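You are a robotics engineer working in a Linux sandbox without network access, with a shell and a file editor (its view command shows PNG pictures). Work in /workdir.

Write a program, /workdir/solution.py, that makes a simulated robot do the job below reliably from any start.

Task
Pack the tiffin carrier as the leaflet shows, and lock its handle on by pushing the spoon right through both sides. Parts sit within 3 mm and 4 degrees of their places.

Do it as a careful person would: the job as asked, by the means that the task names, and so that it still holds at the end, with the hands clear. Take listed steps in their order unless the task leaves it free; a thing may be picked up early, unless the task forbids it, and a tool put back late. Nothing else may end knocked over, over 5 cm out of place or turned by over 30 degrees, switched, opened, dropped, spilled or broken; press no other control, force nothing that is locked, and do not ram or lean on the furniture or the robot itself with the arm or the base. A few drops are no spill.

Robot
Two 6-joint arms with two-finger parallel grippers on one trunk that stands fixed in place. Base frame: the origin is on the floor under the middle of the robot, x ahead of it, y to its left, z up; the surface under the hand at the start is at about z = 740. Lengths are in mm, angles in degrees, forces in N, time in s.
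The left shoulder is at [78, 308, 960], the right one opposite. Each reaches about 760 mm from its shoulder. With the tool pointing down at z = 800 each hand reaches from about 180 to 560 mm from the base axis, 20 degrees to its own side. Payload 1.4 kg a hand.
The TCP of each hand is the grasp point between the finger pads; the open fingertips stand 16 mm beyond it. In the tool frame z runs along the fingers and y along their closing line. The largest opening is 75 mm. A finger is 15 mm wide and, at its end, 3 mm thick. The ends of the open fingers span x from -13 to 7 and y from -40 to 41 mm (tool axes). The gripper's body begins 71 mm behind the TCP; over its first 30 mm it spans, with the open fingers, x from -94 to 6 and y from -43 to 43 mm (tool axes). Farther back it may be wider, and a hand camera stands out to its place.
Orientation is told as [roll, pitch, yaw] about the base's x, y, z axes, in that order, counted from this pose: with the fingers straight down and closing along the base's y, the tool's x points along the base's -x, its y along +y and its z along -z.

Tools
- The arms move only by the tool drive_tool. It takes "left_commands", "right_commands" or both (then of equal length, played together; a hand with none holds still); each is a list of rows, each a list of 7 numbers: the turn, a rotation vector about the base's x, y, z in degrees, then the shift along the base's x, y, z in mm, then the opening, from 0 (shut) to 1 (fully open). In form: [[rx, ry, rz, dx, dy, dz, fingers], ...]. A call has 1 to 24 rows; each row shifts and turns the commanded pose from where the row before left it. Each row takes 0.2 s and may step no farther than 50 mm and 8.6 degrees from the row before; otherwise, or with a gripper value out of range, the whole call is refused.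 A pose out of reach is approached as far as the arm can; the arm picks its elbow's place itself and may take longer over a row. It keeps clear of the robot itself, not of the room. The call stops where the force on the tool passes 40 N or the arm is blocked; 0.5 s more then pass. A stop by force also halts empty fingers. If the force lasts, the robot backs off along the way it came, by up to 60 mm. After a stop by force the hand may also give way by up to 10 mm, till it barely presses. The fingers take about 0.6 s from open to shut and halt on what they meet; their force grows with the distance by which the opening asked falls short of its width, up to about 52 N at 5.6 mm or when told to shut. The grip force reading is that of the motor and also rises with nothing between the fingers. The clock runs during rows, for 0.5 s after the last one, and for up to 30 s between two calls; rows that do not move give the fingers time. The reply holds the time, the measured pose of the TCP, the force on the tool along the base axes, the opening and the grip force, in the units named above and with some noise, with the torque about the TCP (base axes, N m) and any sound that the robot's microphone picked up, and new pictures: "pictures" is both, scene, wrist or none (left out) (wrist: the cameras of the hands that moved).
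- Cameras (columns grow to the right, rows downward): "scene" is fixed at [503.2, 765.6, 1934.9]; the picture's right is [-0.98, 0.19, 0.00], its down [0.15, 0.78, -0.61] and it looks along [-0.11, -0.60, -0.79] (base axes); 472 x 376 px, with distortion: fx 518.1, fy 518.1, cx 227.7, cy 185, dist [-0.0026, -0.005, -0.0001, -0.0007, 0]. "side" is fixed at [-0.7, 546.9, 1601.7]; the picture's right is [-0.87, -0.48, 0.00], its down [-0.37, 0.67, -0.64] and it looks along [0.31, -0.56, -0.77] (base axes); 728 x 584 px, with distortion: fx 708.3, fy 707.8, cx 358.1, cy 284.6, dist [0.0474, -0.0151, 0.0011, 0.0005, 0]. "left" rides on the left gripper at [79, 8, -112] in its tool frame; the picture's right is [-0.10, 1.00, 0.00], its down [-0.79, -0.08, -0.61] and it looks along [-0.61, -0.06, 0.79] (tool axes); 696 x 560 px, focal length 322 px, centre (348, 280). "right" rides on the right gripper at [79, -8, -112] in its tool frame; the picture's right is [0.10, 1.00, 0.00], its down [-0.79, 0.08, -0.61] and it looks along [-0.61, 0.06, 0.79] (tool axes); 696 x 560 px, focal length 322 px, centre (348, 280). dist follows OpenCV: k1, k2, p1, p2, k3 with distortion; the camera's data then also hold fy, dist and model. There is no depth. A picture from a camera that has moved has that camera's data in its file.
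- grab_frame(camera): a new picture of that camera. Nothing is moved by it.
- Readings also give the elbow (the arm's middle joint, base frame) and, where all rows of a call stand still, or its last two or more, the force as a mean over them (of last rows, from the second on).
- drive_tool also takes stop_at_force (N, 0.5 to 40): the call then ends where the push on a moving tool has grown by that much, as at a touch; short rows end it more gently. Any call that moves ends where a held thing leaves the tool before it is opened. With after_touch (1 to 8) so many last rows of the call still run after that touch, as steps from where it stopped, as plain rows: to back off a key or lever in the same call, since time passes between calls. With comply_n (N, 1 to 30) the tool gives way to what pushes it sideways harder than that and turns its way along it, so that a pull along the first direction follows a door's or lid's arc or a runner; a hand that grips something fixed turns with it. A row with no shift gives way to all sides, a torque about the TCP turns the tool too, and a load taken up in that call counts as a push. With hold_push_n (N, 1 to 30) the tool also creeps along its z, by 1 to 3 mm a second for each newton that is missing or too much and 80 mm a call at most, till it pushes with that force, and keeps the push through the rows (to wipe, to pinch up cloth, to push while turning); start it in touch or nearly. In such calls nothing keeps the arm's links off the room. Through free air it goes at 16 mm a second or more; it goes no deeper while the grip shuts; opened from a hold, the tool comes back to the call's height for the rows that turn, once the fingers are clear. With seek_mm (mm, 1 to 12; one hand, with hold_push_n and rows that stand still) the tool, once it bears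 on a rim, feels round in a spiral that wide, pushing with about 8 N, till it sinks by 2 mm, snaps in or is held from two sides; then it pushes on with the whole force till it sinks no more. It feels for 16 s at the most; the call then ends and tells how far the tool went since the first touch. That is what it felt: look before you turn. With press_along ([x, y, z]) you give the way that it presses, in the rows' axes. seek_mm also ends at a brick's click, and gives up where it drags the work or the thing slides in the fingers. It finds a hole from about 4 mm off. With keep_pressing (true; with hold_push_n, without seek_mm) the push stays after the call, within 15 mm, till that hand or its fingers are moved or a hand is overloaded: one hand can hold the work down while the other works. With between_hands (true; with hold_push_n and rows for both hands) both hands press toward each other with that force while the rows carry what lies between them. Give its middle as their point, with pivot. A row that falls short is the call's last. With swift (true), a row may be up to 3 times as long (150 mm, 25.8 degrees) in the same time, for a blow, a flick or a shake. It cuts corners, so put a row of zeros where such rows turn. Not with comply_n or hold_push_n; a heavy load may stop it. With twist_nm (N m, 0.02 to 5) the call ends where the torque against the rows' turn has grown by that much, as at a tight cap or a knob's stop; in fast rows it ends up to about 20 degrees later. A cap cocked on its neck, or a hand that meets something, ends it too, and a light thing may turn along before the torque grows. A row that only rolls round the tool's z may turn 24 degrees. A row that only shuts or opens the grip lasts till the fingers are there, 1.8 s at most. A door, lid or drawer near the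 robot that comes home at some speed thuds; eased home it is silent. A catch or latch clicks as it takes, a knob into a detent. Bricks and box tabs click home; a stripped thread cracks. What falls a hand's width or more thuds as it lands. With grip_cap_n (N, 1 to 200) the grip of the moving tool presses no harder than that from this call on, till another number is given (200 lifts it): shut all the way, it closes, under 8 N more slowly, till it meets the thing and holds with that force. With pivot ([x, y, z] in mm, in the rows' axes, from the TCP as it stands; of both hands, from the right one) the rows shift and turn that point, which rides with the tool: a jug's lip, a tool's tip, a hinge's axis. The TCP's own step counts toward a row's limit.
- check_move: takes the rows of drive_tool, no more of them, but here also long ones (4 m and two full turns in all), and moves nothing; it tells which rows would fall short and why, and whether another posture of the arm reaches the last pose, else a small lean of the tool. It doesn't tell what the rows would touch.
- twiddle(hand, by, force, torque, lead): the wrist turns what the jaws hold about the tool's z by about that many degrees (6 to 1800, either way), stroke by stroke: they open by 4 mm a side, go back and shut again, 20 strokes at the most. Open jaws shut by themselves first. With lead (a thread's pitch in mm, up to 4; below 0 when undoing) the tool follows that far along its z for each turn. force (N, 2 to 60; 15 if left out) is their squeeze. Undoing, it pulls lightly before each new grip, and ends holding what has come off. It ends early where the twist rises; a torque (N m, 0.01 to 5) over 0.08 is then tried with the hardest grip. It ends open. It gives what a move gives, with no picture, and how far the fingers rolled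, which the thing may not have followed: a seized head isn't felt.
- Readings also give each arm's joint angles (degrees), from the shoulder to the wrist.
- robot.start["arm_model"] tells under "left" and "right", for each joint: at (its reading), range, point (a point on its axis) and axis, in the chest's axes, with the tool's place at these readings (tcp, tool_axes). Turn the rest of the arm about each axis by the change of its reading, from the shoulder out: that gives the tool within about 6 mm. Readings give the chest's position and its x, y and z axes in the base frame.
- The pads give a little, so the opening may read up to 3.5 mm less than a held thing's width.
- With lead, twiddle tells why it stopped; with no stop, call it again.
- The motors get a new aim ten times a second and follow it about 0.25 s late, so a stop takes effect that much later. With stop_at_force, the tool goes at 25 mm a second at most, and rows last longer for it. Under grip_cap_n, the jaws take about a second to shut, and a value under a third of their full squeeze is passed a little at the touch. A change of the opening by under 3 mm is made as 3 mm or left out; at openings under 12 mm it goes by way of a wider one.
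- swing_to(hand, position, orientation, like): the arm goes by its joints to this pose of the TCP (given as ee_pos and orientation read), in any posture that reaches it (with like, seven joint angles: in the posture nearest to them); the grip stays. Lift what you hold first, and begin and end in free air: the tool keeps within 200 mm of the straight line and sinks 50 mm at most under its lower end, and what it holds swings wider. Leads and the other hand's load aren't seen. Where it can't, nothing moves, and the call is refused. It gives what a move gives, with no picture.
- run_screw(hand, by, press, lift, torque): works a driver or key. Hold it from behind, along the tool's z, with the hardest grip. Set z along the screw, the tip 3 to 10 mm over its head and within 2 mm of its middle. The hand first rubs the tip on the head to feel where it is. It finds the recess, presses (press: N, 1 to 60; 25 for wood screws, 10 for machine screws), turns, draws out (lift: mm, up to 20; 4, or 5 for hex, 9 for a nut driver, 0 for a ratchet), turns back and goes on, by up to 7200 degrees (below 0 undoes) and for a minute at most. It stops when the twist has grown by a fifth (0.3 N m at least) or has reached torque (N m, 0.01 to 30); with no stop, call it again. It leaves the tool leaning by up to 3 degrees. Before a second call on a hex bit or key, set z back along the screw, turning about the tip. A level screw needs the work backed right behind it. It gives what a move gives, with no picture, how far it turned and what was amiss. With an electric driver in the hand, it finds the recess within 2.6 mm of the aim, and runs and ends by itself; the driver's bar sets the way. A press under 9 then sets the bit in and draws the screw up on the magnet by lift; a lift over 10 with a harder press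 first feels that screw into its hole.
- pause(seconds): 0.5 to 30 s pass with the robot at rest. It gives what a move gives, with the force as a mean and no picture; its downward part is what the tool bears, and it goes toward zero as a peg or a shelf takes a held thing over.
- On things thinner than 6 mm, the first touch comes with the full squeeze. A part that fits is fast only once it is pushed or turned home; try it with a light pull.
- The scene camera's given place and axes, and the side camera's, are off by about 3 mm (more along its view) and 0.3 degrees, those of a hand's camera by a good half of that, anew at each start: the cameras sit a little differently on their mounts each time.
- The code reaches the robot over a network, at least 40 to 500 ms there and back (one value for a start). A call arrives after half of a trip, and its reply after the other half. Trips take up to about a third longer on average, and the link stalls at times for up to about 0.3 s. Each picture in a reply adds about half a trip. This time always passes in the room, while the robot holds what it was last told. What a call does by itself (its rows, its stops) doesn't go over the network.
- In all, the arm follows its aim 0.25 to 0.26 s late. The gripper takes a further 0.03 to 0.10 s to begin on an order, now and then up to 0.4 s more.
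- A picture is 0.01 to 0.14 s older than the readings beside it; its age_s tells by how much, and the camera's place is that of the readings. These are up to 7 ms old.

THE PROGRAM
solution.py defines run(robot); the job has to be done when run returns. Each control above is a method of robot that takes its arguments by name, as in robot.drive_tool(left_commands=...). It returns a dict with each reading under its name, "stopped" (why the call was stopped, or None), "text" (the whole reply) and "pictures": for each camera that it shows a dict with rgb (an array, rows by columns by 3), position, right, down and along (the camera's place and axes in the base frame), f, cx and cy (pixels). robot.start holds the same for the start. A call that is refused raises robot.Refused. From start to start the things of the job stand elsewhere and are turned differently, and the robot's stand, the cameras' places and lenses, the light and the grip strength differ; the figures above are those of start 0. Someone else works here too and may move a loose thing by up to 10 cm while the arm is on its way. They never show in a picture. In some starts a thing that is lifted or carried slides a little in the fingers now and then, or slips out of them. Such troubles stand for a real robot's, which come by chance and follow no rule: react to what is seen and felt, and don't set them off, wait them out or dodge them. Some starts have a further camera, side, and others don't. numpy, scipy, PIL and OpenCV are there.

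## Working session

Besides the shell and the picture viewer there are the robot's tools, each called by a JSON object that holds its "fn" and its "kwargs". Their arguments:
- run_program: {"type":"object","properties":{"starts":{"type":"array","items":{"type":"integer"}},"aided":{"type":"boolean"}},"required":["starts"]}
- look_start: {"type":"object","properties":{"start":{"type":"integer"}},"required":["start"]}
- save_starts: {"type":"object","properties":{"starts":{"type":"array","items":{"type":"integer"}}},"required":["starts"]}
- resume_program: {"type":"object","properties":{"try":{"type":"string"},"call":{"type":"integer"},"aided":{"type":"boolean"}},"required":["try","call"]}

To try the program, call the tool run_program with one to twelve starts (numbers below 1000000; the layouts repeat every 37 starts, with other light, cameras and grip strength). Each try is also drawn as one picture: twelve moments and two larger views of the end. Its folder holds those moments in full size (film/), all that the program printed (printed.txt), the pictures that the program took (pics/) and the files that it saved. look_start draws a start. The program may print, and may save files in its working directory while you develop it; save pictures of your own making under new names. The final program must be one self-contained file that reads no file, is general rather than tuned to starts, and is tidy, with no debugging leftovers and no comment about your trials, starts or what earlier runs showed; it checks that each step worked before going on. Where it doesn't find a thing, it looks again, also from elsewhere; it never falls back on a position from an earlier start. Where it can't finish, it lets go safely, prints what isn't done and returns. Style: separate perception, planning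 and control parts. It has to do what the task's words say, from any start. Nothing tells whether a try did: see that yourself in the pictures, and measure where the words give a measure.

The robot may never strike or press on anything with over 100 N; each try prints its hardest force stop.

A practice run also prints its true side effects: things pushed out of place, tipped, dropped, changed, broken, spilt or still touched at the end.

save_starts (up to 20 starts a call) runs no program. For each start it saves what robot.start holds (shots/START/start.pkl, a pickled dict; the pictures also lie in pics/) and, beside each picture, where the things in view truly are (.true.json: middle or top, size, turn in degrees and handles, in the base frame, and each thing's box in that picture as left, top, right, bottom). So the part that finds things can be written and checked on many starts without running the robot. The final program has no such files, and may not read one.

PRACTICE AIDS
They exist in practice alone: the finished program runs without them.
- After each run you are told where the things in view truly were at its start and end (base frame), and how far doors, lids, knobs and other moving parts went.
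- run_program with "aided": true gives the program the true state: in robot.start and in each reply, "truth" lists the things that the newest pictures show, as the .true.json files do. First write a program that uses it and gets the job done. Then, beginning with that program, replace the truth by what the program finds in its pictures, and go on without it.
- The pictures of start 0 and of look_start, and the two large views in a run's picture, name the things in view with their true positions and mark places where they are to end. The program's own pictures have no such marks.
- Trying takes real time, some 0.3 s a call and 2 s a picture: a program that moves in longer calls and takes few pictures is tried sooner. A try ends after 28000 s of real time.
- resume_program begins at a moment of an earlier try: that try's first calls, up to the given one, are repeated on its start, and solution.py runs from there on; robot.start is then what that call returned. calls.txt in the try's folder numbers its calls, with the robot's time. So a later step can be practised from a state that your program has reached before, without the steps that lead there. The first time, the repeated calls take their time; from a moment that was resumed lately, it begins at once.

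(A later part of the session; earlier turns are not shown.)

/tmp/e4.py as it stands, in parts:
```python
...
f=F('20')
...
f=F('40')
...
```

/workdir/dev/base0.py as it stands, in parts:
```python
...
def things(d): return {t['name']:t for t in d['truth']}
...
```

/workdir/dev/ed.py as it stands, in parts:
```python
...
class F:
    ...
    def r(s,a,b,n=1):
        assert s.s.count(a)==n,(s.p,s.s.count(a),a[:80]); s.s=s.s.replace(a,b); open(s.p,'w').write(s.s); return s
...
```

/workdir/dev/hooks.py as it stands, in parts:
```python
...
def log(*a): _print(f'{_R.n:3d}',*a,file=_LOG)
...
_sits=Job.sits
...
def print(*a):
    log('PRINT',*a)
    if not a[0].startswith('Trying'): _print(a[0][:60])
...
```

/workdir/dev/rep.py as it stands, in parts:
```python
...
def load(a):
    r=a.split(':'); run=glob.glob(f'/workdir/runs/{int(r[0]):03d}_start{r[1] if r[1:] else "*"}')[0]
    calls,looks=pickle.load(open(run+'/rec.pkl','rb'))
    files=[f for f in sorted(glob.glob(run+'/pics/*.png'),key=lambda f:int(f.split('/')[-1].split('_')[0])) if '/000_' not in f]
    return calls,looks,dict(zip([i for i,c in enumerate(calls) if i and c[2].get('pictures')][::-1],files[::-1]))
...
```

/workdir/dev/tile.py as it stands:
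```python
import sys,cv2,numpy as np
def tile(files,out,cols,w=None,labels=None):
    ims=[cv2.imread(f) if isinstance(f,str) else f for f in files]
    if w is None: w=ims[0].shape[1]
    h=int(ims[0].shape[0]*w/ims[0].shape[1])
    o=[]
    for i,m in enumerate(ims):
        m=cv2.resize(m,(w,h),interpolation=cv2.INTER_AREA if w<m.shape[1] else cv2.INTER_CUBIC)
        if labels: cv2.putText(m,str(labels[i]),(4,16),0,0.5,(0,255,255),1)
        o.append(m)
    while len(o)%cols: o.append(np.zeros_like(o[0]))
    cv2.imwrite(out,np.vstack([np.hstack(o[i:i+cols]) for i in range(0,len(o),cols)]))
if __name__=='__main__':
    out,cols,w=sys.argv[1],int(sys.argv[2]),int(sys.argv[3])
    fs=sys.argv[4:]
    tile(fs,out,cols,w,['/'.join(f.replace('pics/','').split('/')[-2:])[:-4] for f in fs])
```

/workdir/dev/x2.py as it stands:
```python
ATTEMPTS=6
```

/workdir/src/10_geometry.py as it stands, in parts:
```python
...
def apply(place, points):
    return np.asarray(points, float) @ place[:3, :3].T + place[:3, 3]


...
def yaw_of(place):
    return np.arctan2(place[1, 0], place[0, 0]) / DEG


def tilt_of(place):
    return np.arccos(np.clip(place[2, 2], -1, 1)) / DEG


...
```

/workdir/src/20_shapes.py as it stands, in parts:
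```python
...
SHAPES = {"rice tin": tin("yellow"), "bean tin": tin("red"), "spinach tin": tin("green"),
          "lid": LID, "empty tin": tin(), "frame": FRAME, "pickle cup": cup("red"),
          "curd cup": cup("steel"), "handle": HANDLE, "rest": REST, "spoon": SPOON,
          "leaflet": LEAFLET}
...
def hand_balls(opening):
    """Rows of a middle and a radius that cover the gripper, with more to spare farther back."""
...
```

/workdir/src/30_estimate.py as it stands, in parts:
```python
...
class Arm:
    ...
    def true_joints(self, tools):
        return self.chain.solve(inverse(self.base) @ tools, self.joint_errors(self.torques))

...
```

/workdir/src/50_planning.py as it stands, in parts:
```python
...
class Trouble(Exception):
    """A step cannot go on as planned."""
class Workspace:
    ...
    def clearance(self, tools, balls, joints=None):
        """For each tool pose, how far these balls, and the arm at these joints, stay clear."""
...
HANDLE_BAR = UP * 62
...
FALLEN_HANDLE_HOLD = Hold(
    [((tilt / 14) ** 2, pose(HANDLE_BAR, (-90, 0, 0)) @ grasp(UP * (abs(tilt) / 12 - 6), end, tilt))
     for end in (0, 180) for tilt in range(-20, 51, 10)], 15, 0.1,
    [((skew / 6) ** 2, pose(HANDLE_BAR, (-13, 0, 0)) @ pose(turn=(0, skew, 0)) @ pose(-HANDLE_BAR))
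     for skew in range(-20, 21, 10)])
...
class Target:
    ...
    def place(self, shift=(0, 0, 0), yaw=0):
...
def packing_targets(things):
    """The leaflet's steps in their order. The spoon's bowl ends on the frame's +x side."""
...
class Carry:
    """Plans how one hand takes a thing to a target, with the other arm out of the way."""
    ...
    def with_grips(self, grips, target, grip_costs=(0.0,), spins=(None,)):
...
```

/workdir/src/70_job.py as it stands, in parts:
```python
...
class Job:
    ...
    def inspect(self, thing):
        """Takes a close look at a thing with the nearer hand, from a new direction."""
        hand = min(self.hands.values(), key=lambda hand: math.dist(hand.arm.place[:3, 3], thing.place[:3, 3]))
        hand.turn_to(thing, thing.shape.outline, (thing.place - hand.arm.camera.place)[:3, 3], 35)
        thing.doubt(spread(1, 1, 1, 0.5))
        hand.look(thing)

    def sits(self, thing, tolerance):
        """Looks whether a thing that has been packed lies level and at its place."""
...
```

```bash
cd /workdir && cat dev/build.py && cat dev/hooks.py | head -120 && ls dev && python3 dev/build.py dev x2.py && timeout 250 python3 dev/mock.py 21 5
```

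```text
import sys,glob,base64,zlib
# build.py            -> final program;  build.py dev [extra.py] [state.pkl] -> with hooks
s=''.join(open(f).read() for f in sorted(glob.glob('/workdir/src/*.py'))).rstrip()+'\n'
if len(sys.argv)>1:
    for f in ['common.py']+sys.argv[2:]+['hooks.py']:
        s+='\n'+(f"STATE={base64.b64encode(zlib.compress(open(f,'rb').read()))!r}" if f.endswith('.pkl') else open('/workdir/dev/'+f).read())
open('/workdir/solution.py','w').write(s); compile(s,'solution.py','exec')
import shutil,time; shutil.copytree('/workdir/src',f'/tmp/bak/{int(time.time())}',dirs_exist_ok=True)

# ---- development only ----
import pickle, time, traceback, os
_LOG=open('log.txt','w',buffering=1)
np.set_printoptions(precision=1,suppress=True,linewidth=250,sign=' ',floatmode='fixed')
_print=print
def log(*a): _print(f'{_R.n:3d}',*a,file=_LOG)
def six(E): return np.r_[E[:3,3],turn_of(E)]
class _Rec:
    def __init__(s,r):
        s.r=r; s.start=r.start; s.Refused=r.Refused; s.n=0; s.truth={}; s.raw={}; s.last=dict(r.start); s.calls=[('start',{},r.start)]; s.note(r.start); s.looks=[]
    def note(s,d):
        s.truth.update(truth_poses(d)); s.raw.update({NAMES.get(t['name'],t['name']):t for t in d.get('truth',[])}); s.last.update(d)
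    def __getattr__(s,k):
        def f(**kw):
            d=getattr(s.r,k)(**kw); s.n+=1; s.note(d); s.calls.append((k,kw,{a:({c:{x:y for x,y in p.items() if x!='rgb'} for c,p in b.items()} if a=='pictures' else b) for a,b in d.items()}))
            t=d['text'].split('time:')[0].strip()
            if k!='grab_frame' and (t or d['stopped']): log('TEXT',t[:300],d['stopped'])
            for a in d:
                if 'sound' in a or 'hear' in a: log('SOUND',d[a])
            return d
        return f
_observe=Scene.observe
def _obs(self,pic,*a,**k):
    m=_observe(self,pic,*a,**k)
    log('look',pic.arm.side[0],*[f'{k[:4]}{"?"*self.things[k].missing} {v*100:.0f}' for k,v in m.items() if v is not None])
    _R.looks.append(dict(n=_R.n,side=pic.arm.side,cam=pic.camera.place,tool=pic.arm.place,opening=pic.arm.opening,merits=m,things={n:t.place for n,t in self.things.items() if t.found},raw=dict(_R.raw)))
    return m
Scene.observe=_obs
def _wrap(name):
    f=getattr(Hand,name)
    def g(self,goal,*a,**k):
        t0=time.process_time(); f(self,goal,*a,**k); T=self.arm.place
        log(name,self.side[0],goal[:3,3].round(),'err',T[:3,3]-goal[:3,3],turn_of(T@inverse(goal)),'F',_R.last[self.side+'_contact_force'],*([f'cpu {time.process_time()-t0:.1f}'] if time.process_time()-t0>1 else []))
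    setattr(Hand,name,g)
for _n in ('slide','travel','ease'): _wrap(_n)
_sf=Hand.set_fingers
def _f(self,o,**k): _sf(self,o,**k); log('fingers',self.side[0],o,'->',self.arm.opening,_R.last[self.side+'_grasp_force'])
Hand.set_fingers=_f
def tr(n): t=_R.raw.get(n); return t and (n,t['centre'],t['yaw'],t['tilt'],t['foot_top_z'])
_plan=plan_carry
def plan_carry(sc,t,tg):
    t0=time.process_time(); p=_plan(sc,t,tg); z=p.grip[:3,2]
    log('PLAN',t.name,p.side,f'{p.cost:.0f}','direct' if p.target is tg else f'via {np.round(p.target.offset[:2])}','yaw',p.yaw,'tilt',round(np.arccos(-z[2])/DEG),'way',np.array(p.way[0]),f'cpu {time.process_time()-t0:.1f}'); return p
def rel(sc,t):
    "estimated and true pose of a thing's middle in the frame's axes"
    a,f,fr=_R.raw.get(t.name),_R.raw.get('frame'),sc.things['frame'].place
    c=apply(inverse(fr)@t.place,(0,0,a['size'][2]/2 if a else 0)); s=f'{t.name[:6]} est {c} tilt {tilt_of(t.place):.1f}'
    if not(a and f): return s
    y=yaw_of(fr)+(f['yaw']-yaw_of(fr)+90)%180-90
    return s+f" true {apply(yawed(-y),np.array(a['centre'])-f['centre']+[0,0,106])} tilt {a['tilt']} z {np.array(a['foot_top_z'])-740}"+(f" yaw {(yaw_of(t.place)-yaw_of(fr)+90)%180-90:.1f}/{(a['yaw']-f['yaw']+90)%180-90}" if t.shape.symmetry else '')+f" fr {f['centre'][:2]} {f['yaw']}"+(f" FRAME TILT {f['tilt']}" if f['tilt'] else '')
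_look=Hand.look
def _lk(self,*w,**k):
    try: return _look(self,*w,**k)
    finally:
        for t in [t for t in self.scene.things.values() if isinstance(t.parent,Arm)] or w[:1]: log('   ',rel(self.scene,t))
Hand.look=_lk
_sits=Job.sits
def _si(self,t,tol):
    ok=_sits(self,t,tol); log('SITS',ok,(inverse(self.targets[t.name].place())@t.place)[:3,3],rel(self.scene,t)); return ok
Job.sits=_si
_rattle=Hand.rattle
def _ra(self,goal,*a,**k):
    e=_rattle(self,goal,*a,**k); log('rattle',(e*100).round().astype(int),self.arm.place[:3,3]-goal[:3,3]); return e
Hand.rattle=_ra
_ps=plan_stand
def plan_stand(sc):
    t0=time.process_time(); m=_ps(sc); f=sc.things['frame'].place
    log('STAND',f[:2,3].round(),round(yaw_of(f)),stand_costs(sc,f[None]),m and (m[0].name,np.round(m[1].offset[:2]),round(m[1].yaws[0])),f'cpu {time.process_time()-t0:.1f}'); return m
def print(*a):
    log('PRINT',*a)
    if not a[0].startswith('Trying'): _print(a[0][:60])
_pack=Job.pack
def _pk(self,t):
    _pack(self,t); log('DONE',t.name,'t',_R.last['time'])
    for h in self.hands.values(): h.robot=None
    dump(self,f'state{_R.n}.pkl')
    for h in self.hands.values(): h.robot=_R
Job.pack=_pk
_poses=Route.poses
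def _rt(self):
    try: return _poses(self)
    except Trouble: log('NOROUTE',self.space.arm.side,self.ends.ravel(),'room',self.room,'gaps',self.end_gaps); raise
Route.poses=_rt
_search=Scene.search
def _se(self,pics,t,*a,**k):
    e=_search(self,pics,t,*a,**k)
    if _R.n>14: log('search',t.name,len(pics),f'{e:.2f}',t.place[:3,3].round(),round(yaw_of(t.place)),tr(t.name) if _R.n>15 else '')
    return e
Scene.search=_se
_EV=[]; _DEPTH=[0]
def _tok(a):
    if isinstance(a,Thing): return ('@t',a.name)
    if isinstance(a,Arm): return ('@a',a.side)
    if isinstance(a,Picture): return ('@p',getattr(a,'n',0))
    if isinstance(a,list): return [_tok(x) for x in a]
    return a
def _event(cls,name):
    f=getattr(cls,name)
    def g(self,*a,**k):
        if not _DEPTH[0] and _R.n:
            _EV.append((_R.n,_tok(self) if cls is not Scene else None,name,[self.command,self.load,self.load_at] if name=='read' else [a[0]] if name=='picture' else _tok(list(a)),k))
        _DEPTH[0]+=1
        try: r=f(self,*a,**k)
        finally: _DEPTH[0]-=1
        if name=='picture': r.n=_R.n
        return r
    setattr(cls,name,g)
for _c,_ns in ((Scene,'picture take_bearings calibrate observe search keep measure_table gripped settled track follow fit'),(Arm,'read'),(Body,'attach doubt turn restart'),(Thing,'lose')):
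    for _n in _ns.split(): _event(_c,_n)
_run=run
def run(robot):
    global _R
    _R=_Rec(robot); t0=time.time()
    try: _run(_R)
    except BaseException: log(traceback.format_exc()); _print(traceback.format_exc().strip().split('\n')[-1][:200])
    finally:
        log('END sim',_R.last['time'],'real',round(time.time()-t0),'cpu',round(time.process_time()))
        pickle.dump((_R.calls,_R.looks),open('rec.pkl','wb')); pickle.dump((_EV,globals().get('STATE')),open('ev.pkl','wb'))
base0.py
build.py
cal0.pkl
cal0.py
cal1.py
col0.py
common.py
crop.py
det0.pkl
det0.py
det1.py
det2.py
ed.py
fin.py
fric.py
fz.py
hooks.py
inh.py
lay.py
leaf.py
leaf2.py
lg
lib.py
lq
map0.py
map1.py
mass.py
met0.py
met1.py
met2.py
met3.py
met4.py
met5.py
met6.py
met7.py
mock.py
moves.py
ortho.py
plan0.py
plan1.py
rat.py
rep.py
rp.py
rs.py
rv.py
show.py
sl.py
slips.py
sp.py
ss.py
sv.py
sv2.py
t.py
tab.py
tables.pkl
tile.py
tr.py
trunk.py
truth.py
view.py
x1.py
x2.py
x3.py
x4.py
21 cpu19 sim478 p145 fr:r20 ri:l35 sp:r27 be:l31 em:r20 pi:r62> pi:r32 cu:r32 li:r19 ha:r39 sp:r27 
5 cpu15 sim502 p145 li:r25 fr:l28 ri:l29 sp:r26 be:l24 em:r21 pi:r36 cu:r43 li:r26 ha:l27 sp:r41 
```

```bash
cd /workdir && (timeout 1200 python3 dev/mock.py > /tmp/mock_all.txt 2>&1 &) ; cat dev/fz.py dev/mock.py dev/lib.py | head -150; ls /tmp/*.pkl /tmp/*.py
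```

```text
"fz.py RUN:start call thing: freezes the scene and pictures just before a search into /tmp/fz_*.pkl"
from rp import *
def state_before(r,n):
    a,b=r.split(':'); return max([k for k in (int(f.split('state')[1][:-4]) for f in glob.glob(f'/workdir/runs/{int(a):03d}_start{b}/state*.pkl')) if k<n],default=0)
def frozen(r,stop,nm):
    p=f'/tmp/fz_{r}_{stop}.pkl'
    if not os.path.exists(p):
        for n,name,a,res,sc,raw in events(r,stop,state_before(r,stop)):
            if name=='lose': sc.dropped(sc.things[nm])
            if name=='search' and n==stop and a[1].name==nm: pickle.dump((sc,a[0],raw),open(p,'wb'))
    return pickle.load(open(p,'rb'))
"mock.py [layouts]: runs the built solution.py against ideal joints, with sight replaced by the layout's true places"
import sys,os,pickle,time,io,contextlib
os.environ['OPENBLAS_NUM_THREADS']='1'
sys.path.insert(0,'/workdir/dev')
from multiprocessing import Pool
def one(s):
    import plan0
    os.makedirs(f'/tmp/mock/{s}',exist_ok=True); os.chdir(f'/tmp/mock/{s}')
    g={'__name__':'sol'}; exec(compile(open('/workdir/solution.py').read(),'/workdir/solution.py','exec'),g); G=type('G',(),g); np=g['np']
    ref=plan0.setup(s); st=pickle.load(open(f'/workdir/shots/{s}/start.pkl','rb')); Scene=g['Scene']; box={}
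    class R:
        start=st; Refused=type('Refused',(Exception,),{}); T={h:g['read_pose'](st,h) for h in ('left','right')}; t=0; pics=0
        def drive_tool(r,**kw):
            d=dict(stopped=None,text='time: 0')
            for h in r.T:
                rows=kw.get(h+'_commands')
                if not rows: continue
                assert len(rows)<=24
                for x in rows:
                    assert np.linalg.norm(x[:3])<8.6 and np.linalg.norm(x[3:6])<50 and 0<=x[6]<=1
                    T=g['pose'](turn=x[:3])@r.T[h]; T[:3,3]=r.T[h][:3,3]+x[3:6]; r.T[h]=T
                r.t+=.5+.2*len(rows); T=box.pop('to',r.T[h]) if len(rows)<=24 and np.allclose(r.T[h],box.get('cmd',0),atol=.3) else r.T[h]
                d.update({h+'_ee_pos':T[:3,3],h+'_orientation':g['Rotation'].from_matrix((T@g['FINGERS_DOWN'])[:3,:3]).as_euler('xyz',degrees=True),h+'_gripper_width':x[6]*75 or box.get('w',0),h+'_contact_force':[0,0,0],h+'_grasp_force':0,'time':round(r.t)})
            return d
        def grab_frame(r,camera): r.pics+=1; return dict(text='',stopped=None,pictures={camera:st['pictures'][camera]})
    def search(sc,pics,t,*a,**k):
        if t.name not in box: t.restart(ref.things[t.name].place,np.zeros(6)); box[t.name]=1
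        t.found=True; t.missing=False; return 1
    Scene.search=search; Scene.calibrate=Scene.keep=lambda *a:None; Scene.track=lambda *a:1.0
    Scene.measure_table=lambda sc,p:setattr(sc,'table',ref.table)
    Scene.picture=lambda sc,side,data:g['Picture'](sc.arms[side],data,[])
    ra=g['Arm'].readings_at
    def readings_at(a,tools): a.belief.mean[a.play]=0; q=ra(a,tools); box['to']=a.chain.forward(q[-1])[0]; return q
    g['Arm'].readings_at=readings_at
    dr=g['Hand'].drive
    def drive(h,c,**k): box['cmd']=h.arm.chain.forward(c[-1])[0]; box.setdefault('to',h.arm.chain.forward(h.arm.joints)[0]); return dr(h,c,**k)
    g['Hand'].drive=drive
    pk=g['pick']
    def pick(h,t,p): box['w']=g['HOLDS'][t.name].width; return pk(h,t,p)
    g['pick']=pick
    pc=g['plan_carry']
    def plan_carry(*a):
        try: return pc(*a)
        except g['Trouble'] as e: raise RuntimeError(str(e))
    g['plan_carry']=plan_carry
    r=R(); o=io.StringIO(); t0=time.time()
    with contextlib.redirect_stdout(o): g['run'](r)
    L=open('log.txt').read().split('\n'); pl=[l.split() for l in L if ' PLAN ' in l]
    pl=[(w[2][:2],w[w.index('left' if 'left' in w else 'right'):]) for w in pl]
    return f"{s} cpu{time.time()-t0:.0f} sim{r.t:.0f} p{r.pics} "+' '.join(f"{n}:{w[0][0]}{w[1]}{'>'*(w[2]=='via')}" for n,w in pl[::2])+' '+('|'.join(l[10:] for l in L if 'PRINT' in l and 'is packed' not in l)+o.getvalue().replace('The carrier is packed and its handle is locked on.','')).strip().replace('\n','|').replace('Trying again:','Tr').replace('there is no clear way for the hand','noway')[-80:]
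if __name__=='__main__':
    for r in Pool(2,maxtasksperchild=1).imap(one,[int(a) for a in sys.argv[1:]] or range(37)): print(r,flush=True)
import sys,glob,pickle,types,os
sys.path.insert(0,'/workdir/dev')
os.environ['OPENBLAS_NUM_THREADS']='1'
for _f in sorted(glob.glob(os.environ.get('SRC','/workdir/src')+'/*.py')): exec(compile(open(_f).read(),_f,'exec'))
from tile import tile
np.set_printoptions(precision=2,suppress=True,linewidth=200,sign=' ',floatmode='fixed')
exec(compile(open('/workdir/dev/common.py').read(),'/workdir/dev/common.py','exec'))
def replay(path):
    "yields (scene, picture, index) over an exploration log"
    L=pickle.load(open(path,'rb')); sc=Scene(L[0][2]); sc.truth=truth_poses(L[0][2])
    for i,(t,c,d) in enumerate(L):
        if 'truth' in d: sc.truth.update(truth_poses(d))
    for i,(t,c,d) in enumerate(L):
        if t.startswith('move'):
            for h,a in sc.arms.items():
                C=np.eye(4);C[:3,3],C[:3,:3]=c[h]; a.moved(d,C)
        if t.startswith('pic'):
            for h,p in d['pictures'].items():
                if h in sc.arms: yield sc,sc.picture(h,p),i
/tmp/e.py
/tmp/e1.py
/tmp/e2.py
/tmp/e3.py
/tmp/e4.py
/tmp/e5.py
/tmp/e6.py
/tmp/fz_21:102_418.pkl
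/tmp/fz_21:102_425.pkl
/tmp/fz_21:92_44.pkl
/tmp/fz_21:92_51.pkl
/tmp/fz_21:92_58.pkl
/tmp/sc_21:102_418.pkl
/tmp/sc_21:102_425.pkl
/tmp/sc_21:92_44.pkl
/tmp/sc_21:92_51.pkl
/tmp/sc_21:92_58.pkl
/tmp/sp.py
```

```bash
cd /workdir/dev && cat > /tmp/fh.py <<'E'
import sys; sys.path.insert(0,'/workdir/dev')
from lib import *
import __main__
x=pickle.load(open('/tmp/sc_21:102_418.pkl','rb'))
sc=x[0] if isinstance(x,tuple) else x
for n,t in sc.things.items(): t.shape=SHAPES[n]
h=sc.things['handle']; f=sc.things['frame']
print(h.place,tilt_of(h.place),f.place[:3,3],yaw_of(f.place))
print(apply(h.place,HANDLE_BAR))
hold=FALLEN_HANDLE_HOLD
for side in sc.arms:
    c=Carry(sc,side,h)
    tools=(h.place@hold.spins[:,None]@hold.grips).reshape(-1,4,4)
    j,room=c.space.arm.true_joints(tools)
    g=c.space.clearance(tools,hand_balls(hold.wide),j)
    print(side); print(room.reshape(5,-1).round()); print(g.reshape(5,-1).round())
    print(c.with_grips(hold.grips,packing_targets(sc.things)['handle'],np.zeros(16),[None]*16).cost)
    for i in range(16): print(round(min(999,c.with_grips(hold.grips[i:i+1],packing_targets(sc.things)['handle']).cost)),end=' ')
    print()
E
python3 /tmp/fh.py
```

```text
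[[ -0.57  -0.21  -0.79 442.56]
 [ -0.82   0.15   0.55 -18.96]
 [  0.01   0.97  -0.26 763.90]
 [  0.00   0.00   0.00   1.00]] 105.10633347689574 [ 440.49 -121.09  739.70] -132.23311532007162
[ 393.32   15.08  747.74]
left
[[ 28.00  24.00  20.00  16.00  10.00   5.00  -3.00 -11.00  19.00  26.00  31.00  35.00  39.00  36.00  32.00  26.00]
 [ 33.00  34.00  30.00  26.00  21.00  15.00   9.00   1.00  26.00  30.00  33.00  33.00  29.00  24.00  19.00  11.00]
 [ 25.00  30.00  33.00  35.00  32.00  27.00  21.00  14.00  34.00  32.00  28.00  23.00  19.00  13.00   6.00  -2.00]
 [ 19.00  25.00  31.00  35.00  39.00  39.00  34.00  30.00  26.00  22.00  18.00  13.00   8.00   2.00  -5.00 -13.00]
 [ 12.00  21.00  28.00  35.00  42.00  47.00  48.00  38.00  15.00  11.00   7.00   3.00  -2.00  -8.00 -15.00 -23.00]]
[[ -1.00 -11.00 -13.00  -1.00  -1.00  -1.00  -1.00  -1.00  -1.00  -1.00  -1.00  -1.00  -1.00  -9.00  -7.00  -1.00]
 [ -9.00 -24.00 -19.00  -2.00  -1.00  -1.00  -1.00  -1.00  -1.00  -1.00  -1.00  -1.00  -6.00 -21.00 -21.00  -2.00]
 [-23.00 -36.00 -23.00  -2.00  -1.00  -1.00  -1.00  -1.00  -1.00  -1.00  -1.00  -1.00 -11.00 -32.00 -33.00 -16.00]
 [-39.00 -39.00 -25.00  -1.00  -1.00  -1.00  -1.00  -1.00  -1.00  -1.00  -1.00  -1.00 -15.00 -39.00 -39.00 -31.00]
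 [-42.00 -41.00 -25.00  -3.00  -1.00  -1.00  -1.00  -1.00  -1.00  -1.00  -1.00  -1.00 -18.00 -44.00 -30.00 -38.00]]
16.85601782139082
24 19 17 18 19 21 24 33 25 19 17 17 17 19 21 24 
right
[[-49.00 -49.00 -49.00 -50.00 -50.00 -51.00 -52.00 -53.00 -18.00  -5.00  10.00  25.00  40.00  54.00  55.00  46.00]
 [-63.00 -63.00 -64.00 -64.00 -65.00 -65.00 -59.00 -58.00 -18.00  -5.00  10.00  25.00  40.00  55.00  55.00  45.00]
 [-51.00 -52.00 -53.00 -54.00 -56.00 -57.00 -59.00 -60.00 -17.00  -5.00  10.00  25.00  40.00  54.00  56.00  46.00]
 [-39.00 -40.00 -42.00 -44.00 -46.00 -49.00 -52.00 -55.00 -16.00  -5.00  11.00  25.00  39.00  53.00  58.00  48.00]
 [-27.00 -28.00 -31.00 -34.00 -37.00 -41.00 -45.00 -49.00 -13.00  -4.00  12.00  25.00  38.00  50.00  61.00  52.00]]
[[ -1.00  -1.00  -1.00  -1.00  -1.00  -1.00  -1.00  -1.00  -1.00  -1.00  -1.00  -1.00  -1.00  -1.00  -1.00  -1.00]
 [ -1.00  -1.00  -1.00  -1.00  -1.00  -1.00  -1.00  -1.00  -1.00  -1.00  -1.00  -1.00  -1.00  -1.00  -1.00  -1.00]
 [ -1.00  -1.00  -1.00  -1.00  -1.00  -1.00  -1.00  -1.00  -1.00  -1.00  -1.00  -1.00  -1.00  -1.00  -1.00  -1.00]
 [ -1.00  -1.00  -1.00  -1.00  -1.00  -1.00  -1.00  -1.00  -1.00  -1.00  -1.00  -1.00  -1.00  -1.00  -1.00  -1.00]
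 [-18.00 -16.00 -10.00  -3.00  -1.00  -1.00  -1.00  -1.00  -1.00  -1.00  -1.00  -1.00  -1.00  -1.00  -1.00  -8.00]]
24.634295510528432
999 999 999 999 35 26 25 26 37 999 999 999 999 999 999 999 /tmp/fh.py:4: DeprecationWarning: Pickle, copy, and deepcopy support will be removed from itertools in Python 3.14.
  x=pickle.load(open('/tmp/sc_21:102_418.pkl','rb'))
```

```bash
cd /workdir && cat dev/ed.py && sed -i 's|grasp(UP \* (abs(tilt) / 12 - 6), end, tilt)|grasp(UP * (abs(tilt) / 12 - 4), end, tilt)|' src/50_planning.py && cd dev && python3 /tmp/fh.py 2>&1 | sed -n '12,18p'; cat common.py; cat /tmp/mock_all.txt
```

```text
import glob
class F:
    "checked edits of a source file"
    def __init__(s,k): s.p=(glob.glob(f'/workdir/src/{k}*') or glob.glob(f'/workdir/dev/{k}.py'))[0]; s.s=open(s.p).read()
    def r(s,a,b,n=1):
        assert s.s.count(a)==n,(s.p,s.s.count(a),a[:80]); s.s=s.s.replace(a,b); open(s.p,'w').write(s.s); return s
    def cut(s,a,b,new):
        assert s.s.count(a)==1,(s.p,s.s.count(a),a); i=s.s.index(a); j=s.s.index(b,i+1) if b else len(s.s); s.s=s.s[:i]+new+s.s[j:]; open(s.p,'w').write(s.s); return s
 [ 19.00  25.00  31.00  35.00  39.00  39.00  34.00  30.00  26.00  22.00  18.00  13.00   8.00   2.00  -5.00 -13.00]
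 [ 12.00  21.00  28.00  35.00  41.00  47.00  48.00  38.00  15.00  11.00   7.00   3.00  -2.00  -8.00 -15.00 -23.00]]
[[  1.00 -11.00 -12.00  -0.00   1.00   1.00   1.00   1.00   1.00   1.00   1.00   1.00   1.00  -8.00  -6.00   1.00]
 [ -9.00 -23.00 -17.00  -1.00   1.00   1.00   1.00   1.00   1.00   1.00   1.00   1.00  -5.00 -19.00 -21.00  -2.00]
 [-23.00 -34.00 -21.00  -1.00   1.00   1.00   1.00   1.00   1.00   1.00   1.00   1.00 -10.00 -30.00 -34.00 -16.00]
 [-39.00 -37.00 -23.00  -0.00   1.00   1.00   1.00   1.00   1.00   1.00   1.00   1.00 -14.00 -37.00 -39.00 -31.00]
 [-42.00 -39.00 -23.00  -3.00   1.00   1.00   1.00   1.00   1.00   1.00   1.00   1.00 -17.00 -42.00 -30.00 -40.00]]
NAMES={'tiffin frame':'frame','tiffin lid':'lid','tiffin handle':'handle','locking spoon':'spoon','spoon rest':'rest','tiffin leaflet':'leaflet'}
def truth_poses(d):
    return {NAMES.get(t['name'],t['name']):pose([*t['centre'][:2],t['foot_top_z'][0]],(0,0,t['yaw'])) for t in d.get('truth',[]) if NAMES.get(t['name'],t['name']) in SHAPES}
def overlay(sc,pic,names=None,box=None,k=2,gain=False):
    "picture with the visible outline samples; box=(cx,cy,half) in raw pixels"
    im=pic.rgb[...,::-1]
    x0=y0=0
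    if box is not None:
        cx,cy,h=[int(v) for v in box]; x0,y0=cx-h,cy-h
        im=cv2.getRectSubPix(np.ascontiguousarray(im),(2*h,2*h),(cx-.5,cy-.5))
    else: im=im[:420]
    if gain:
        lo,hi=np.percentile(im,[0.2,99.5]); im=(np.clip((im-lo)/(hi-lo+1),0,1)**0.8*255).astype(np.uint8)
    im=cv2.resize(im,None,fx=k,fy=k,interpolation=cv2.INTER_CUBIC)
    for n,t in sc.things.items():
        if not t.found or (names and n not in names): continue
        P=apply(t.place,t.shape.outline[:,:3]); P=P[sc.visible(pic,P,t)]
        for u in (pic.project(apply(inverse(pic.camera.place),P))-[x0,y0]+.5)*k-.5:
            cv2.circle(im,tuple(int(v) for v in u*16),int(16*(1.0 if k<3 else 1.5)),(255,0,255),-1,cv2.LINE_AA,4)
    return np.ascontiguousarray(im[::-1,::-1])
def zoom(sc,pic,name,at=(0,0,20),mm=75,size=560,names=None):
    X=apply(sc.things[name].seen_from(pic.camera)[0],at); u=pic.project(X); h=max(8,int(mm*pic.focal/max(X[2],30)))
    return overlay(sc,pic,names,(*np.clip(u,0,[695,559]),h),size/(2*h),True)
def gauge(sc,truth,names=('rice tin','spinach tin','bean tin','empty tin','lid','frame','pickle cup','curd cup')):
    "planar pose that takes the estimate to the truth"
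    names=[n for n in names if sc.things[n].found and n in truth]
    if not names: return np.eye(4)
    a=np.array([sc.things[n].place[:2,3]@[1,1j] for n in names]); b=np.array([truth[n][:2,3]@[1,1j] for n in names]); w=np.ones(len(a))
    for _ in range(8):
        ma,mb=np.average(a,weights=w),np.average(b,weights=w); r=np.exp(1j*np.angle((w*(b-mb)*np.conj(a-ma)).sum())); t=mb-r*ma; w=1/(1+abs(r*a+t-b)**2)
    return pose((t.real,t.imag,0),(0,0,np.angle(r)/DEG))
def errors(sc,truth,G):
    o={}
    for n,t in sc.things.items():
        if t.found and n in truth:
            E=inverse(truth[n])@G@t.place; sy=t.shape.symmetry
            o[n]=f'{np.linalg.norm(E[:3,3]):.1f}'+(f'/{(yaw_of(E)+sy/2)%sy-sy/2:.0f}' if sy else '')
        else: o[n]='--'
    return o
def dump(job,path):
    import pickle
    sc=job.scene
    pickle.dump(dict(b=sc.belief.saved(),table=sc.table,th={n:(t.found,t.holder or (t.parent and 'frame')) for n,t in sc.things.items()},
      arms={s:{k:getattr(a,k) for k in ('load','load_at','joints','command','opening','mount','torques','pull')} for s,a in sc.arms.items()},
      hands={s:dict(bias=h.bias,opening=h.opening) for s,h in job.hands.items()},
      start={k:({c:{x:y for x,y in p.items() if x!='rgb'} for c,p in v.items()} if k=='pictures' else v) for k,v in _R.start.items()}),open(path,'wb'))
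def restore(sc,d):
    sc.belief.restore(d['b']); sc.table=d['table']
    for n,(f,p) in d['th'].items(): sc.things[n].found=f; sc.things[n].missing=not f; sc.things[n].parent=sc.arms.get(p) or sc.things.get(p)
    for s in sc.arms: vars(sc.arms[s]).update(d['arms'][s])
def resumed(robot):
    import pickle,base64,zlib
    d=pickle.loads(zlib.decompress(base64.b64decode(STATE))); robot.start=d['start']; robot.calls[0]=('start',{},d['start']); robot.last={**d['start'],**robot.last}; job=Job(robot)
    restore(job.scene,d)
    for s in job.hands: vars(job.hands[s]).update(d['hands'][s])
    return job
```

```bash
cd /workdir && sed -i 's|grasp(UP \* (abs(tilt) / 12 - 4), end, tilt)|grasp(UP * (abs(tilt) / 12 - 3.2), end, tilt)|' src/50_planning.py && sleep 400; cat /tmp/mock_all.txt
```

```text
0 cpu44 sim523 p153 fr:r23 ri:l36 sp:r28 be:l29 em:r19 pi:r70> pi:r33 cu:r36 li:r19 ha:l42> ha:r22 sp:r29 
1 cpu41 sim525 p153 fr:r23 ri:l38 sp:r25 be:l29 em:r21 pi:r70> pi:r34 cu:r34 li:r21 ha:l45> ha:r24 sp:r23 
2 cpu41 sim509 p153 fr:r22 ri:r37 sp:r28 be:l33 em:r19 pi:r73> pi:r32 cu:r30 li:r19 ha:l42> ha:r21 sp:r28 
3 cpu34 sim483 p145 fr:r19 ri:r37 sp:r29 be:r25 em:r20 pi:r30 cu:r49 li:r19 ha:l51> ha:r21 sp:r24 
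4 cpu26 sim484 p145 fr:l19 ri:r43 sp:r30 be:l25 em:r19 pi:l33 cu:r56> cu:r30 li:r19 ha:r31 sp:r31 
5 cpu16 sim502 p145 li:r25 fr:l28 ri:l29 sp:r26 be:l24 em:r21 pi:r36 cu:r43 li:r26 ha:l27 sp:r41 
6 cpu11 sim457 p137 fr:r24 ri:l36 sp:r28 be:l30 em:r19 pi:r34 cu:r36 li:r18 ha:r31 sp:r30 
7 cpu19 sim467 p137 ri:r33 sp:r27 be:r27 em:r20 pi:r74> pi:r31 cu:r34 li:r23 ha:l32 sp:r25 
8 cpu19 sim473 p145 fr:r20 ri:r34 sp:r28 be:r31 em:r19 pi:r78> pi:r34 cu:r33 li:r19 ha:r28 sp:r30 
9 cpu12 sim474 p137 fr:l19 ri:r41 sp:r27 be:l25 em:r23 pi:l31 cu:r36 li:r19 ha:l38 sp:r26 
10 cpu53 sim525 p153 li:l23 fr:l22 ri:l30 sp:l29 be:l21 em:r22 pi:r63> pi:l31 cu:r37 li:l22 ha:l33 sp:r50 
11 cpu12 sim433 p129 ri:r36 sp:r27 be:r36 em:r20 pi:r35 cu:r36 li:r19 ha:r27 sp:r30 
12 cpu39 sim492 p145 fr:r19 ri:r44 sp:r29 be:l25 em:r21 pi:r34 cu:r38 li:r19 ha:l41> ha:r21 sp:r27 
13 cpu40 sim527 p153 fr:r23 ri:l41 sp:r30 be:l24 em:r20 pi:r36 cu:r50> cu:r28 li:r21 ha:l45> ha:r23 sp:r25 
14 cpu35 sim505 p153 sp:r14 fr:r25 ri:r39 sp:r25 be:r35 em:r19 pi:r31 cu:r35 li:r19 ha:l44> ha:r22 sp:r40 
15 cpu51 sim482 p145 fr:r24 ri:r38 sp:r27 be:r32 em:r19 pi:r33 cu:r35 li:r18 ha:l44> ha:r23 sp:r55 
16 cpu41 sim510 p153 fr:r21 ri:r37 sp:r28 be:l34 em:r19 pi:r70> pi:r35 cu:r33 li:r19 ha:l43> ha:r24 sp:r27 
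17 cpu20 sim485 p145 fr:r17 ri:r37 sp:r29 be:r28 em:r17 pi:r68> pi:r30 cu:r30 li:r19 ha:r22 sp:r25 
18 cpu18 sim461 p137 fr:l18 ri:r43 sp:r30 be:l22 em:r20 pi:r38 cu:r40 li:r19 ha:l40 sp:r26 
19 cpu44 sim526 p153 pi:r19 fr:l25 ri:l37 sp:r28 be:l32 em:r20 pi:r37 cu:r33 li:r20 ha:l69> ha:r26 sp:r46 
20 cpu13 sim453 p137 fr:r18 ri:r33 sp:r27 be:r26 em:r22 pi:r30 cu:r30 li:r19 ha:r29 sp:r28 
21 cpu18 sim478 p145 fr:r20 ri:l35 sp:r27 be:l31 em:r20 pi:r62> pi:r32 cu:r32 li:r19 ha:r39 sp:r27 
22 cpu18 sim475 p145 fr:r24 ri:r36 sp:r28 be:r35 em:r19 pi:r73> pi:r34 cu:r32 li:r18 ha:r35 sp:r41 
23 cpu22 sim477 p145 cu:r21 fr:r25 ri:r36 sp:r31 be:l27 em:r20 pi:r36 cu:r27 li:r22 ha:r45 sp:r42 
24 cpu17 sim474 p145 fr:r25 ri:r40 sp:r27 be:r33 em:r23 pi:r69> pi:r32 cu:r27 li:r18 ha:r36 sp:r40 
25 cpu30 sim474 p145 fr:r19 ri:r32 sp:r26 be:r25 em:r19 pi:r32 cu:r30 li:r30 ha:l51> ha:r22 sp:r29 
26 cpu19 sim475 p145 fr:r20 ri:r37 sp:r29 be:r25 em:r18 pi:r68> pi:r31 cu:r32 li:r18 ha:r31 sp:r28 
27 cpu15 sim452 p137 fr:r18 ri:r35 sp:r28 be:r26 em:r19 pi:r37 cu:r39 li:r28 ha:r31 sp:r28 
28 cpu36 sim487 p145 fr:r26 ri:r40 sp:r28 be:r34 em:r19 pi:r36 cu:r32 li:r19 ha:l43> ha:r25 sp:r40 
```

```bash
cd /workdir && sleep 60; tail -8 /tmp/mock_all.txt; cat > /tmp/e.py <<'E'
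import sys; sys.path.insert(0,'/workdir/dev')
from ed import F
F('70').r('''        """Looks whether a thing that has been packed lies level and at its place."""
        self.inspect(thing)
''','''        """Whether a thing has been packed, and is seen to lie level and at its place."""
        if thing.parent is not self.frame:
            return False
        self.inspect(thing)
''').r('if thing.parent is self.frame and self.sits(thing, tolerance):','if self.sits(thing, tolerance):').r('''        raise Trouble(f"the {thing.name} would not go into its place")''','''        if not self.sits(thing, 2.8):
            raise Trouble(f"the {thing.name} would not go into its place")''')
F('hooks').r('''    ok=_sits(self,t,tol); log(''','''    if t.parent is not self.frame: return False
    ok=_sits(self,t,tol); log(''')
E
python3 /tmp/e.py && cat dev/sv.py && cd dev && timeout 500 python3 sv.py '01[04579]' | tail -50
```

```text
26 cpu19 sim475 p145 fr:r20 ri:r37 sp:r29 be:r25 em:r18 pi:r68> pi:r31 cu:r32 li:r18 ha:r31 sp:r28 
27 cpu15 sim452 p137 fr:r18 ri:r35 sp:r28 be:r26 em:r19 pi:r37 cu:r39 li:r28 ha:r31 sp:r28 
28 cpu36 sim487 p145 fr:r26 ri:r40 sp:r28 be:r34 em:r19 pi:r36 cu:r32 li:r19 ha:l43> ha:r25 sp:r40 
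29 cpu41 sim523 p153 fr:r19 ri:l34 sp:r27 be:l28 em:r18 pi:r72> pi:r32 cu:r31 li:r27 ha:l44> ha:r22 sp:r24 
30 cpu13 sim440 p129 ri:r39 sp:r28 be:r25 em:r24 pi:r43 cu:r30 li:r19 ha:l36 sp:r29 
31 cpu34 sim516 p153 fr:r20 ri:r33 sp:r27 be:r23 em:r19 pi:r71> pi:r31 cu:r33 li:r20 ha:l64> ha:r23 sp:r31 
32 cpu41 sim479 p145 fr:r18 ri:r38 sp:r28 be:r22 em:r20 pi:r39 cu:r27 li:r19 ha:l41> ha:r23 sp:r26 
33 cpu18 sim474 p145 fr:r22 ri:r35 sp:r30 be:l59 em:r22 pi:r76> pi:r35 cu:r29 li:r20 ha:r31 sp:r29 
"sv.py: the survey's errors over recorded runs (only those over 6 mm / 6 degrees are shown)"
from rp import *
def old(run):
    L=pickle.load(open(run+'/log.pkl','rb')); sc=Scene(L[0][2]); truth={}; seen=set(); pics=[]
    for t,c,d in L:
        truth.update(truth_poses(d))
        if t.startswith('move'):
            for h,a in sc.arms.items(): a.read(d); a.command=a.joints
        if t.startswith('pic'):
            for h,p in d['pictures'].items():
                if h not in sc.arms: continue
                pic=sc.picture(h,p)
                sc.take_bearings(pic); pics.append(pic)
    return sc,truth,pics
def new(run):
    calls,looks=pickle.load(open(run+'/rec.pkl','rb')); sc=Scene(calls[0][2]); pics=[]; truth={}
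    files=iter([f for f in sorted(glob.glob(run+'/pics/*.png'),key=lambda f:int(f.split('/')[-1].split('_')[0])) if '/000_' not in f])
    for k,kw,d in calls:
        truth.update(truth_poses(d))
        if k=='drive_tool': a=sc.arms[list(kw)[0][:-9]]; a.read(d); a.command=a.joints
        if k=='grab_frame':
            h=kw['camera']; pics.append(sc.picture(h,{**d['pictures'][h],'rgb':cv2.imread(next(files))[...,::-1].copy()})); sc.take_bearings(pics[-1])
            if len(pics)==6: return sc,truth,pics
def survey(run):
    sc,truth,pics=(old if '/010_' in run else new)(run)
    sc.measure_table(pics)
    for t in sc.things.values():
        if not t.found: sc.search(pics,t)
    return sc,truth,pics
def one(run):
    sc,truth,pics=survey(run)
    E=errors(sc,truth,gauge(sc,truth))
    return run.split('/')[-1][1:].replace('_start',':')+' '+' '.join(f'{k[:4]}={v}' for k,v in E.items() if (k in truth or not sc.things[k].found) and (v=='--' or max(abs(float(x)) for x in v.split('/'))>6))
R=[r for r in sorted(glob.glob('/workdir/runs/'+(sys.argv[1] if sys.argv[1:] else '01[079]')+'_start*')) if r[-11:] not in ('017_start21','/017_start4','/017_start5')]
if __name__=='__main__': print(' | '.join(Pool(2).imap(one,R)))
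10:11  | 10:13  | 10:17  | 10:20  | 10:24  | 10:25  | 10:3  | 10:31  | 10:33  | 10:34  | 10:36  | 10:8  | 14:21  | 14:30  | 14:4  | 15:1  | 15:17  | 17:17  | 19:21  | 19:4  | 19:40  | 19:43  | 19:44 leaf=41.3/0 | 19:5 
```

```bash
cd /workdir && tail -3 /tmp/mock_all.txt; python3 dev/build.py dev && timeout 250 python3 dev/mock.py 21 5
```

```text
34 cpu25 sim501 p145 fr:r22 ri:l37 sp:r27 be:l23 em:r24 pi:r36 cu:r61> cu:r33 li:l19 ha:l29 sp:r28 
35 cpu53 sim489 p145 fr:l21 ri:l34 sp:r27 be:l27 em:r21 pi:r39 cu:r32 li:r19 ha:l46> ha:r23 sp:r32 
36 cpu20 sim434 p129 ri:l42 sp:r32 be:l30 em:r19 pi:r39 cu:r32 li:r23 ha:l42 sp:r28 
21 cpu16 sim478 p145 fr:r20 ri:l35 sp:r27 be:l31 em:r20 pi:r62> pi:r32 cu:r32 li:r19 ha:r39 sp:r27 
5 cpu14 sim502 p145 li:r25 fr:l28 ri:l29 sp:r26 be:l24 em:r21 pi:r36 cu:r43 li:r26 ha:l27 sp:r41 
```

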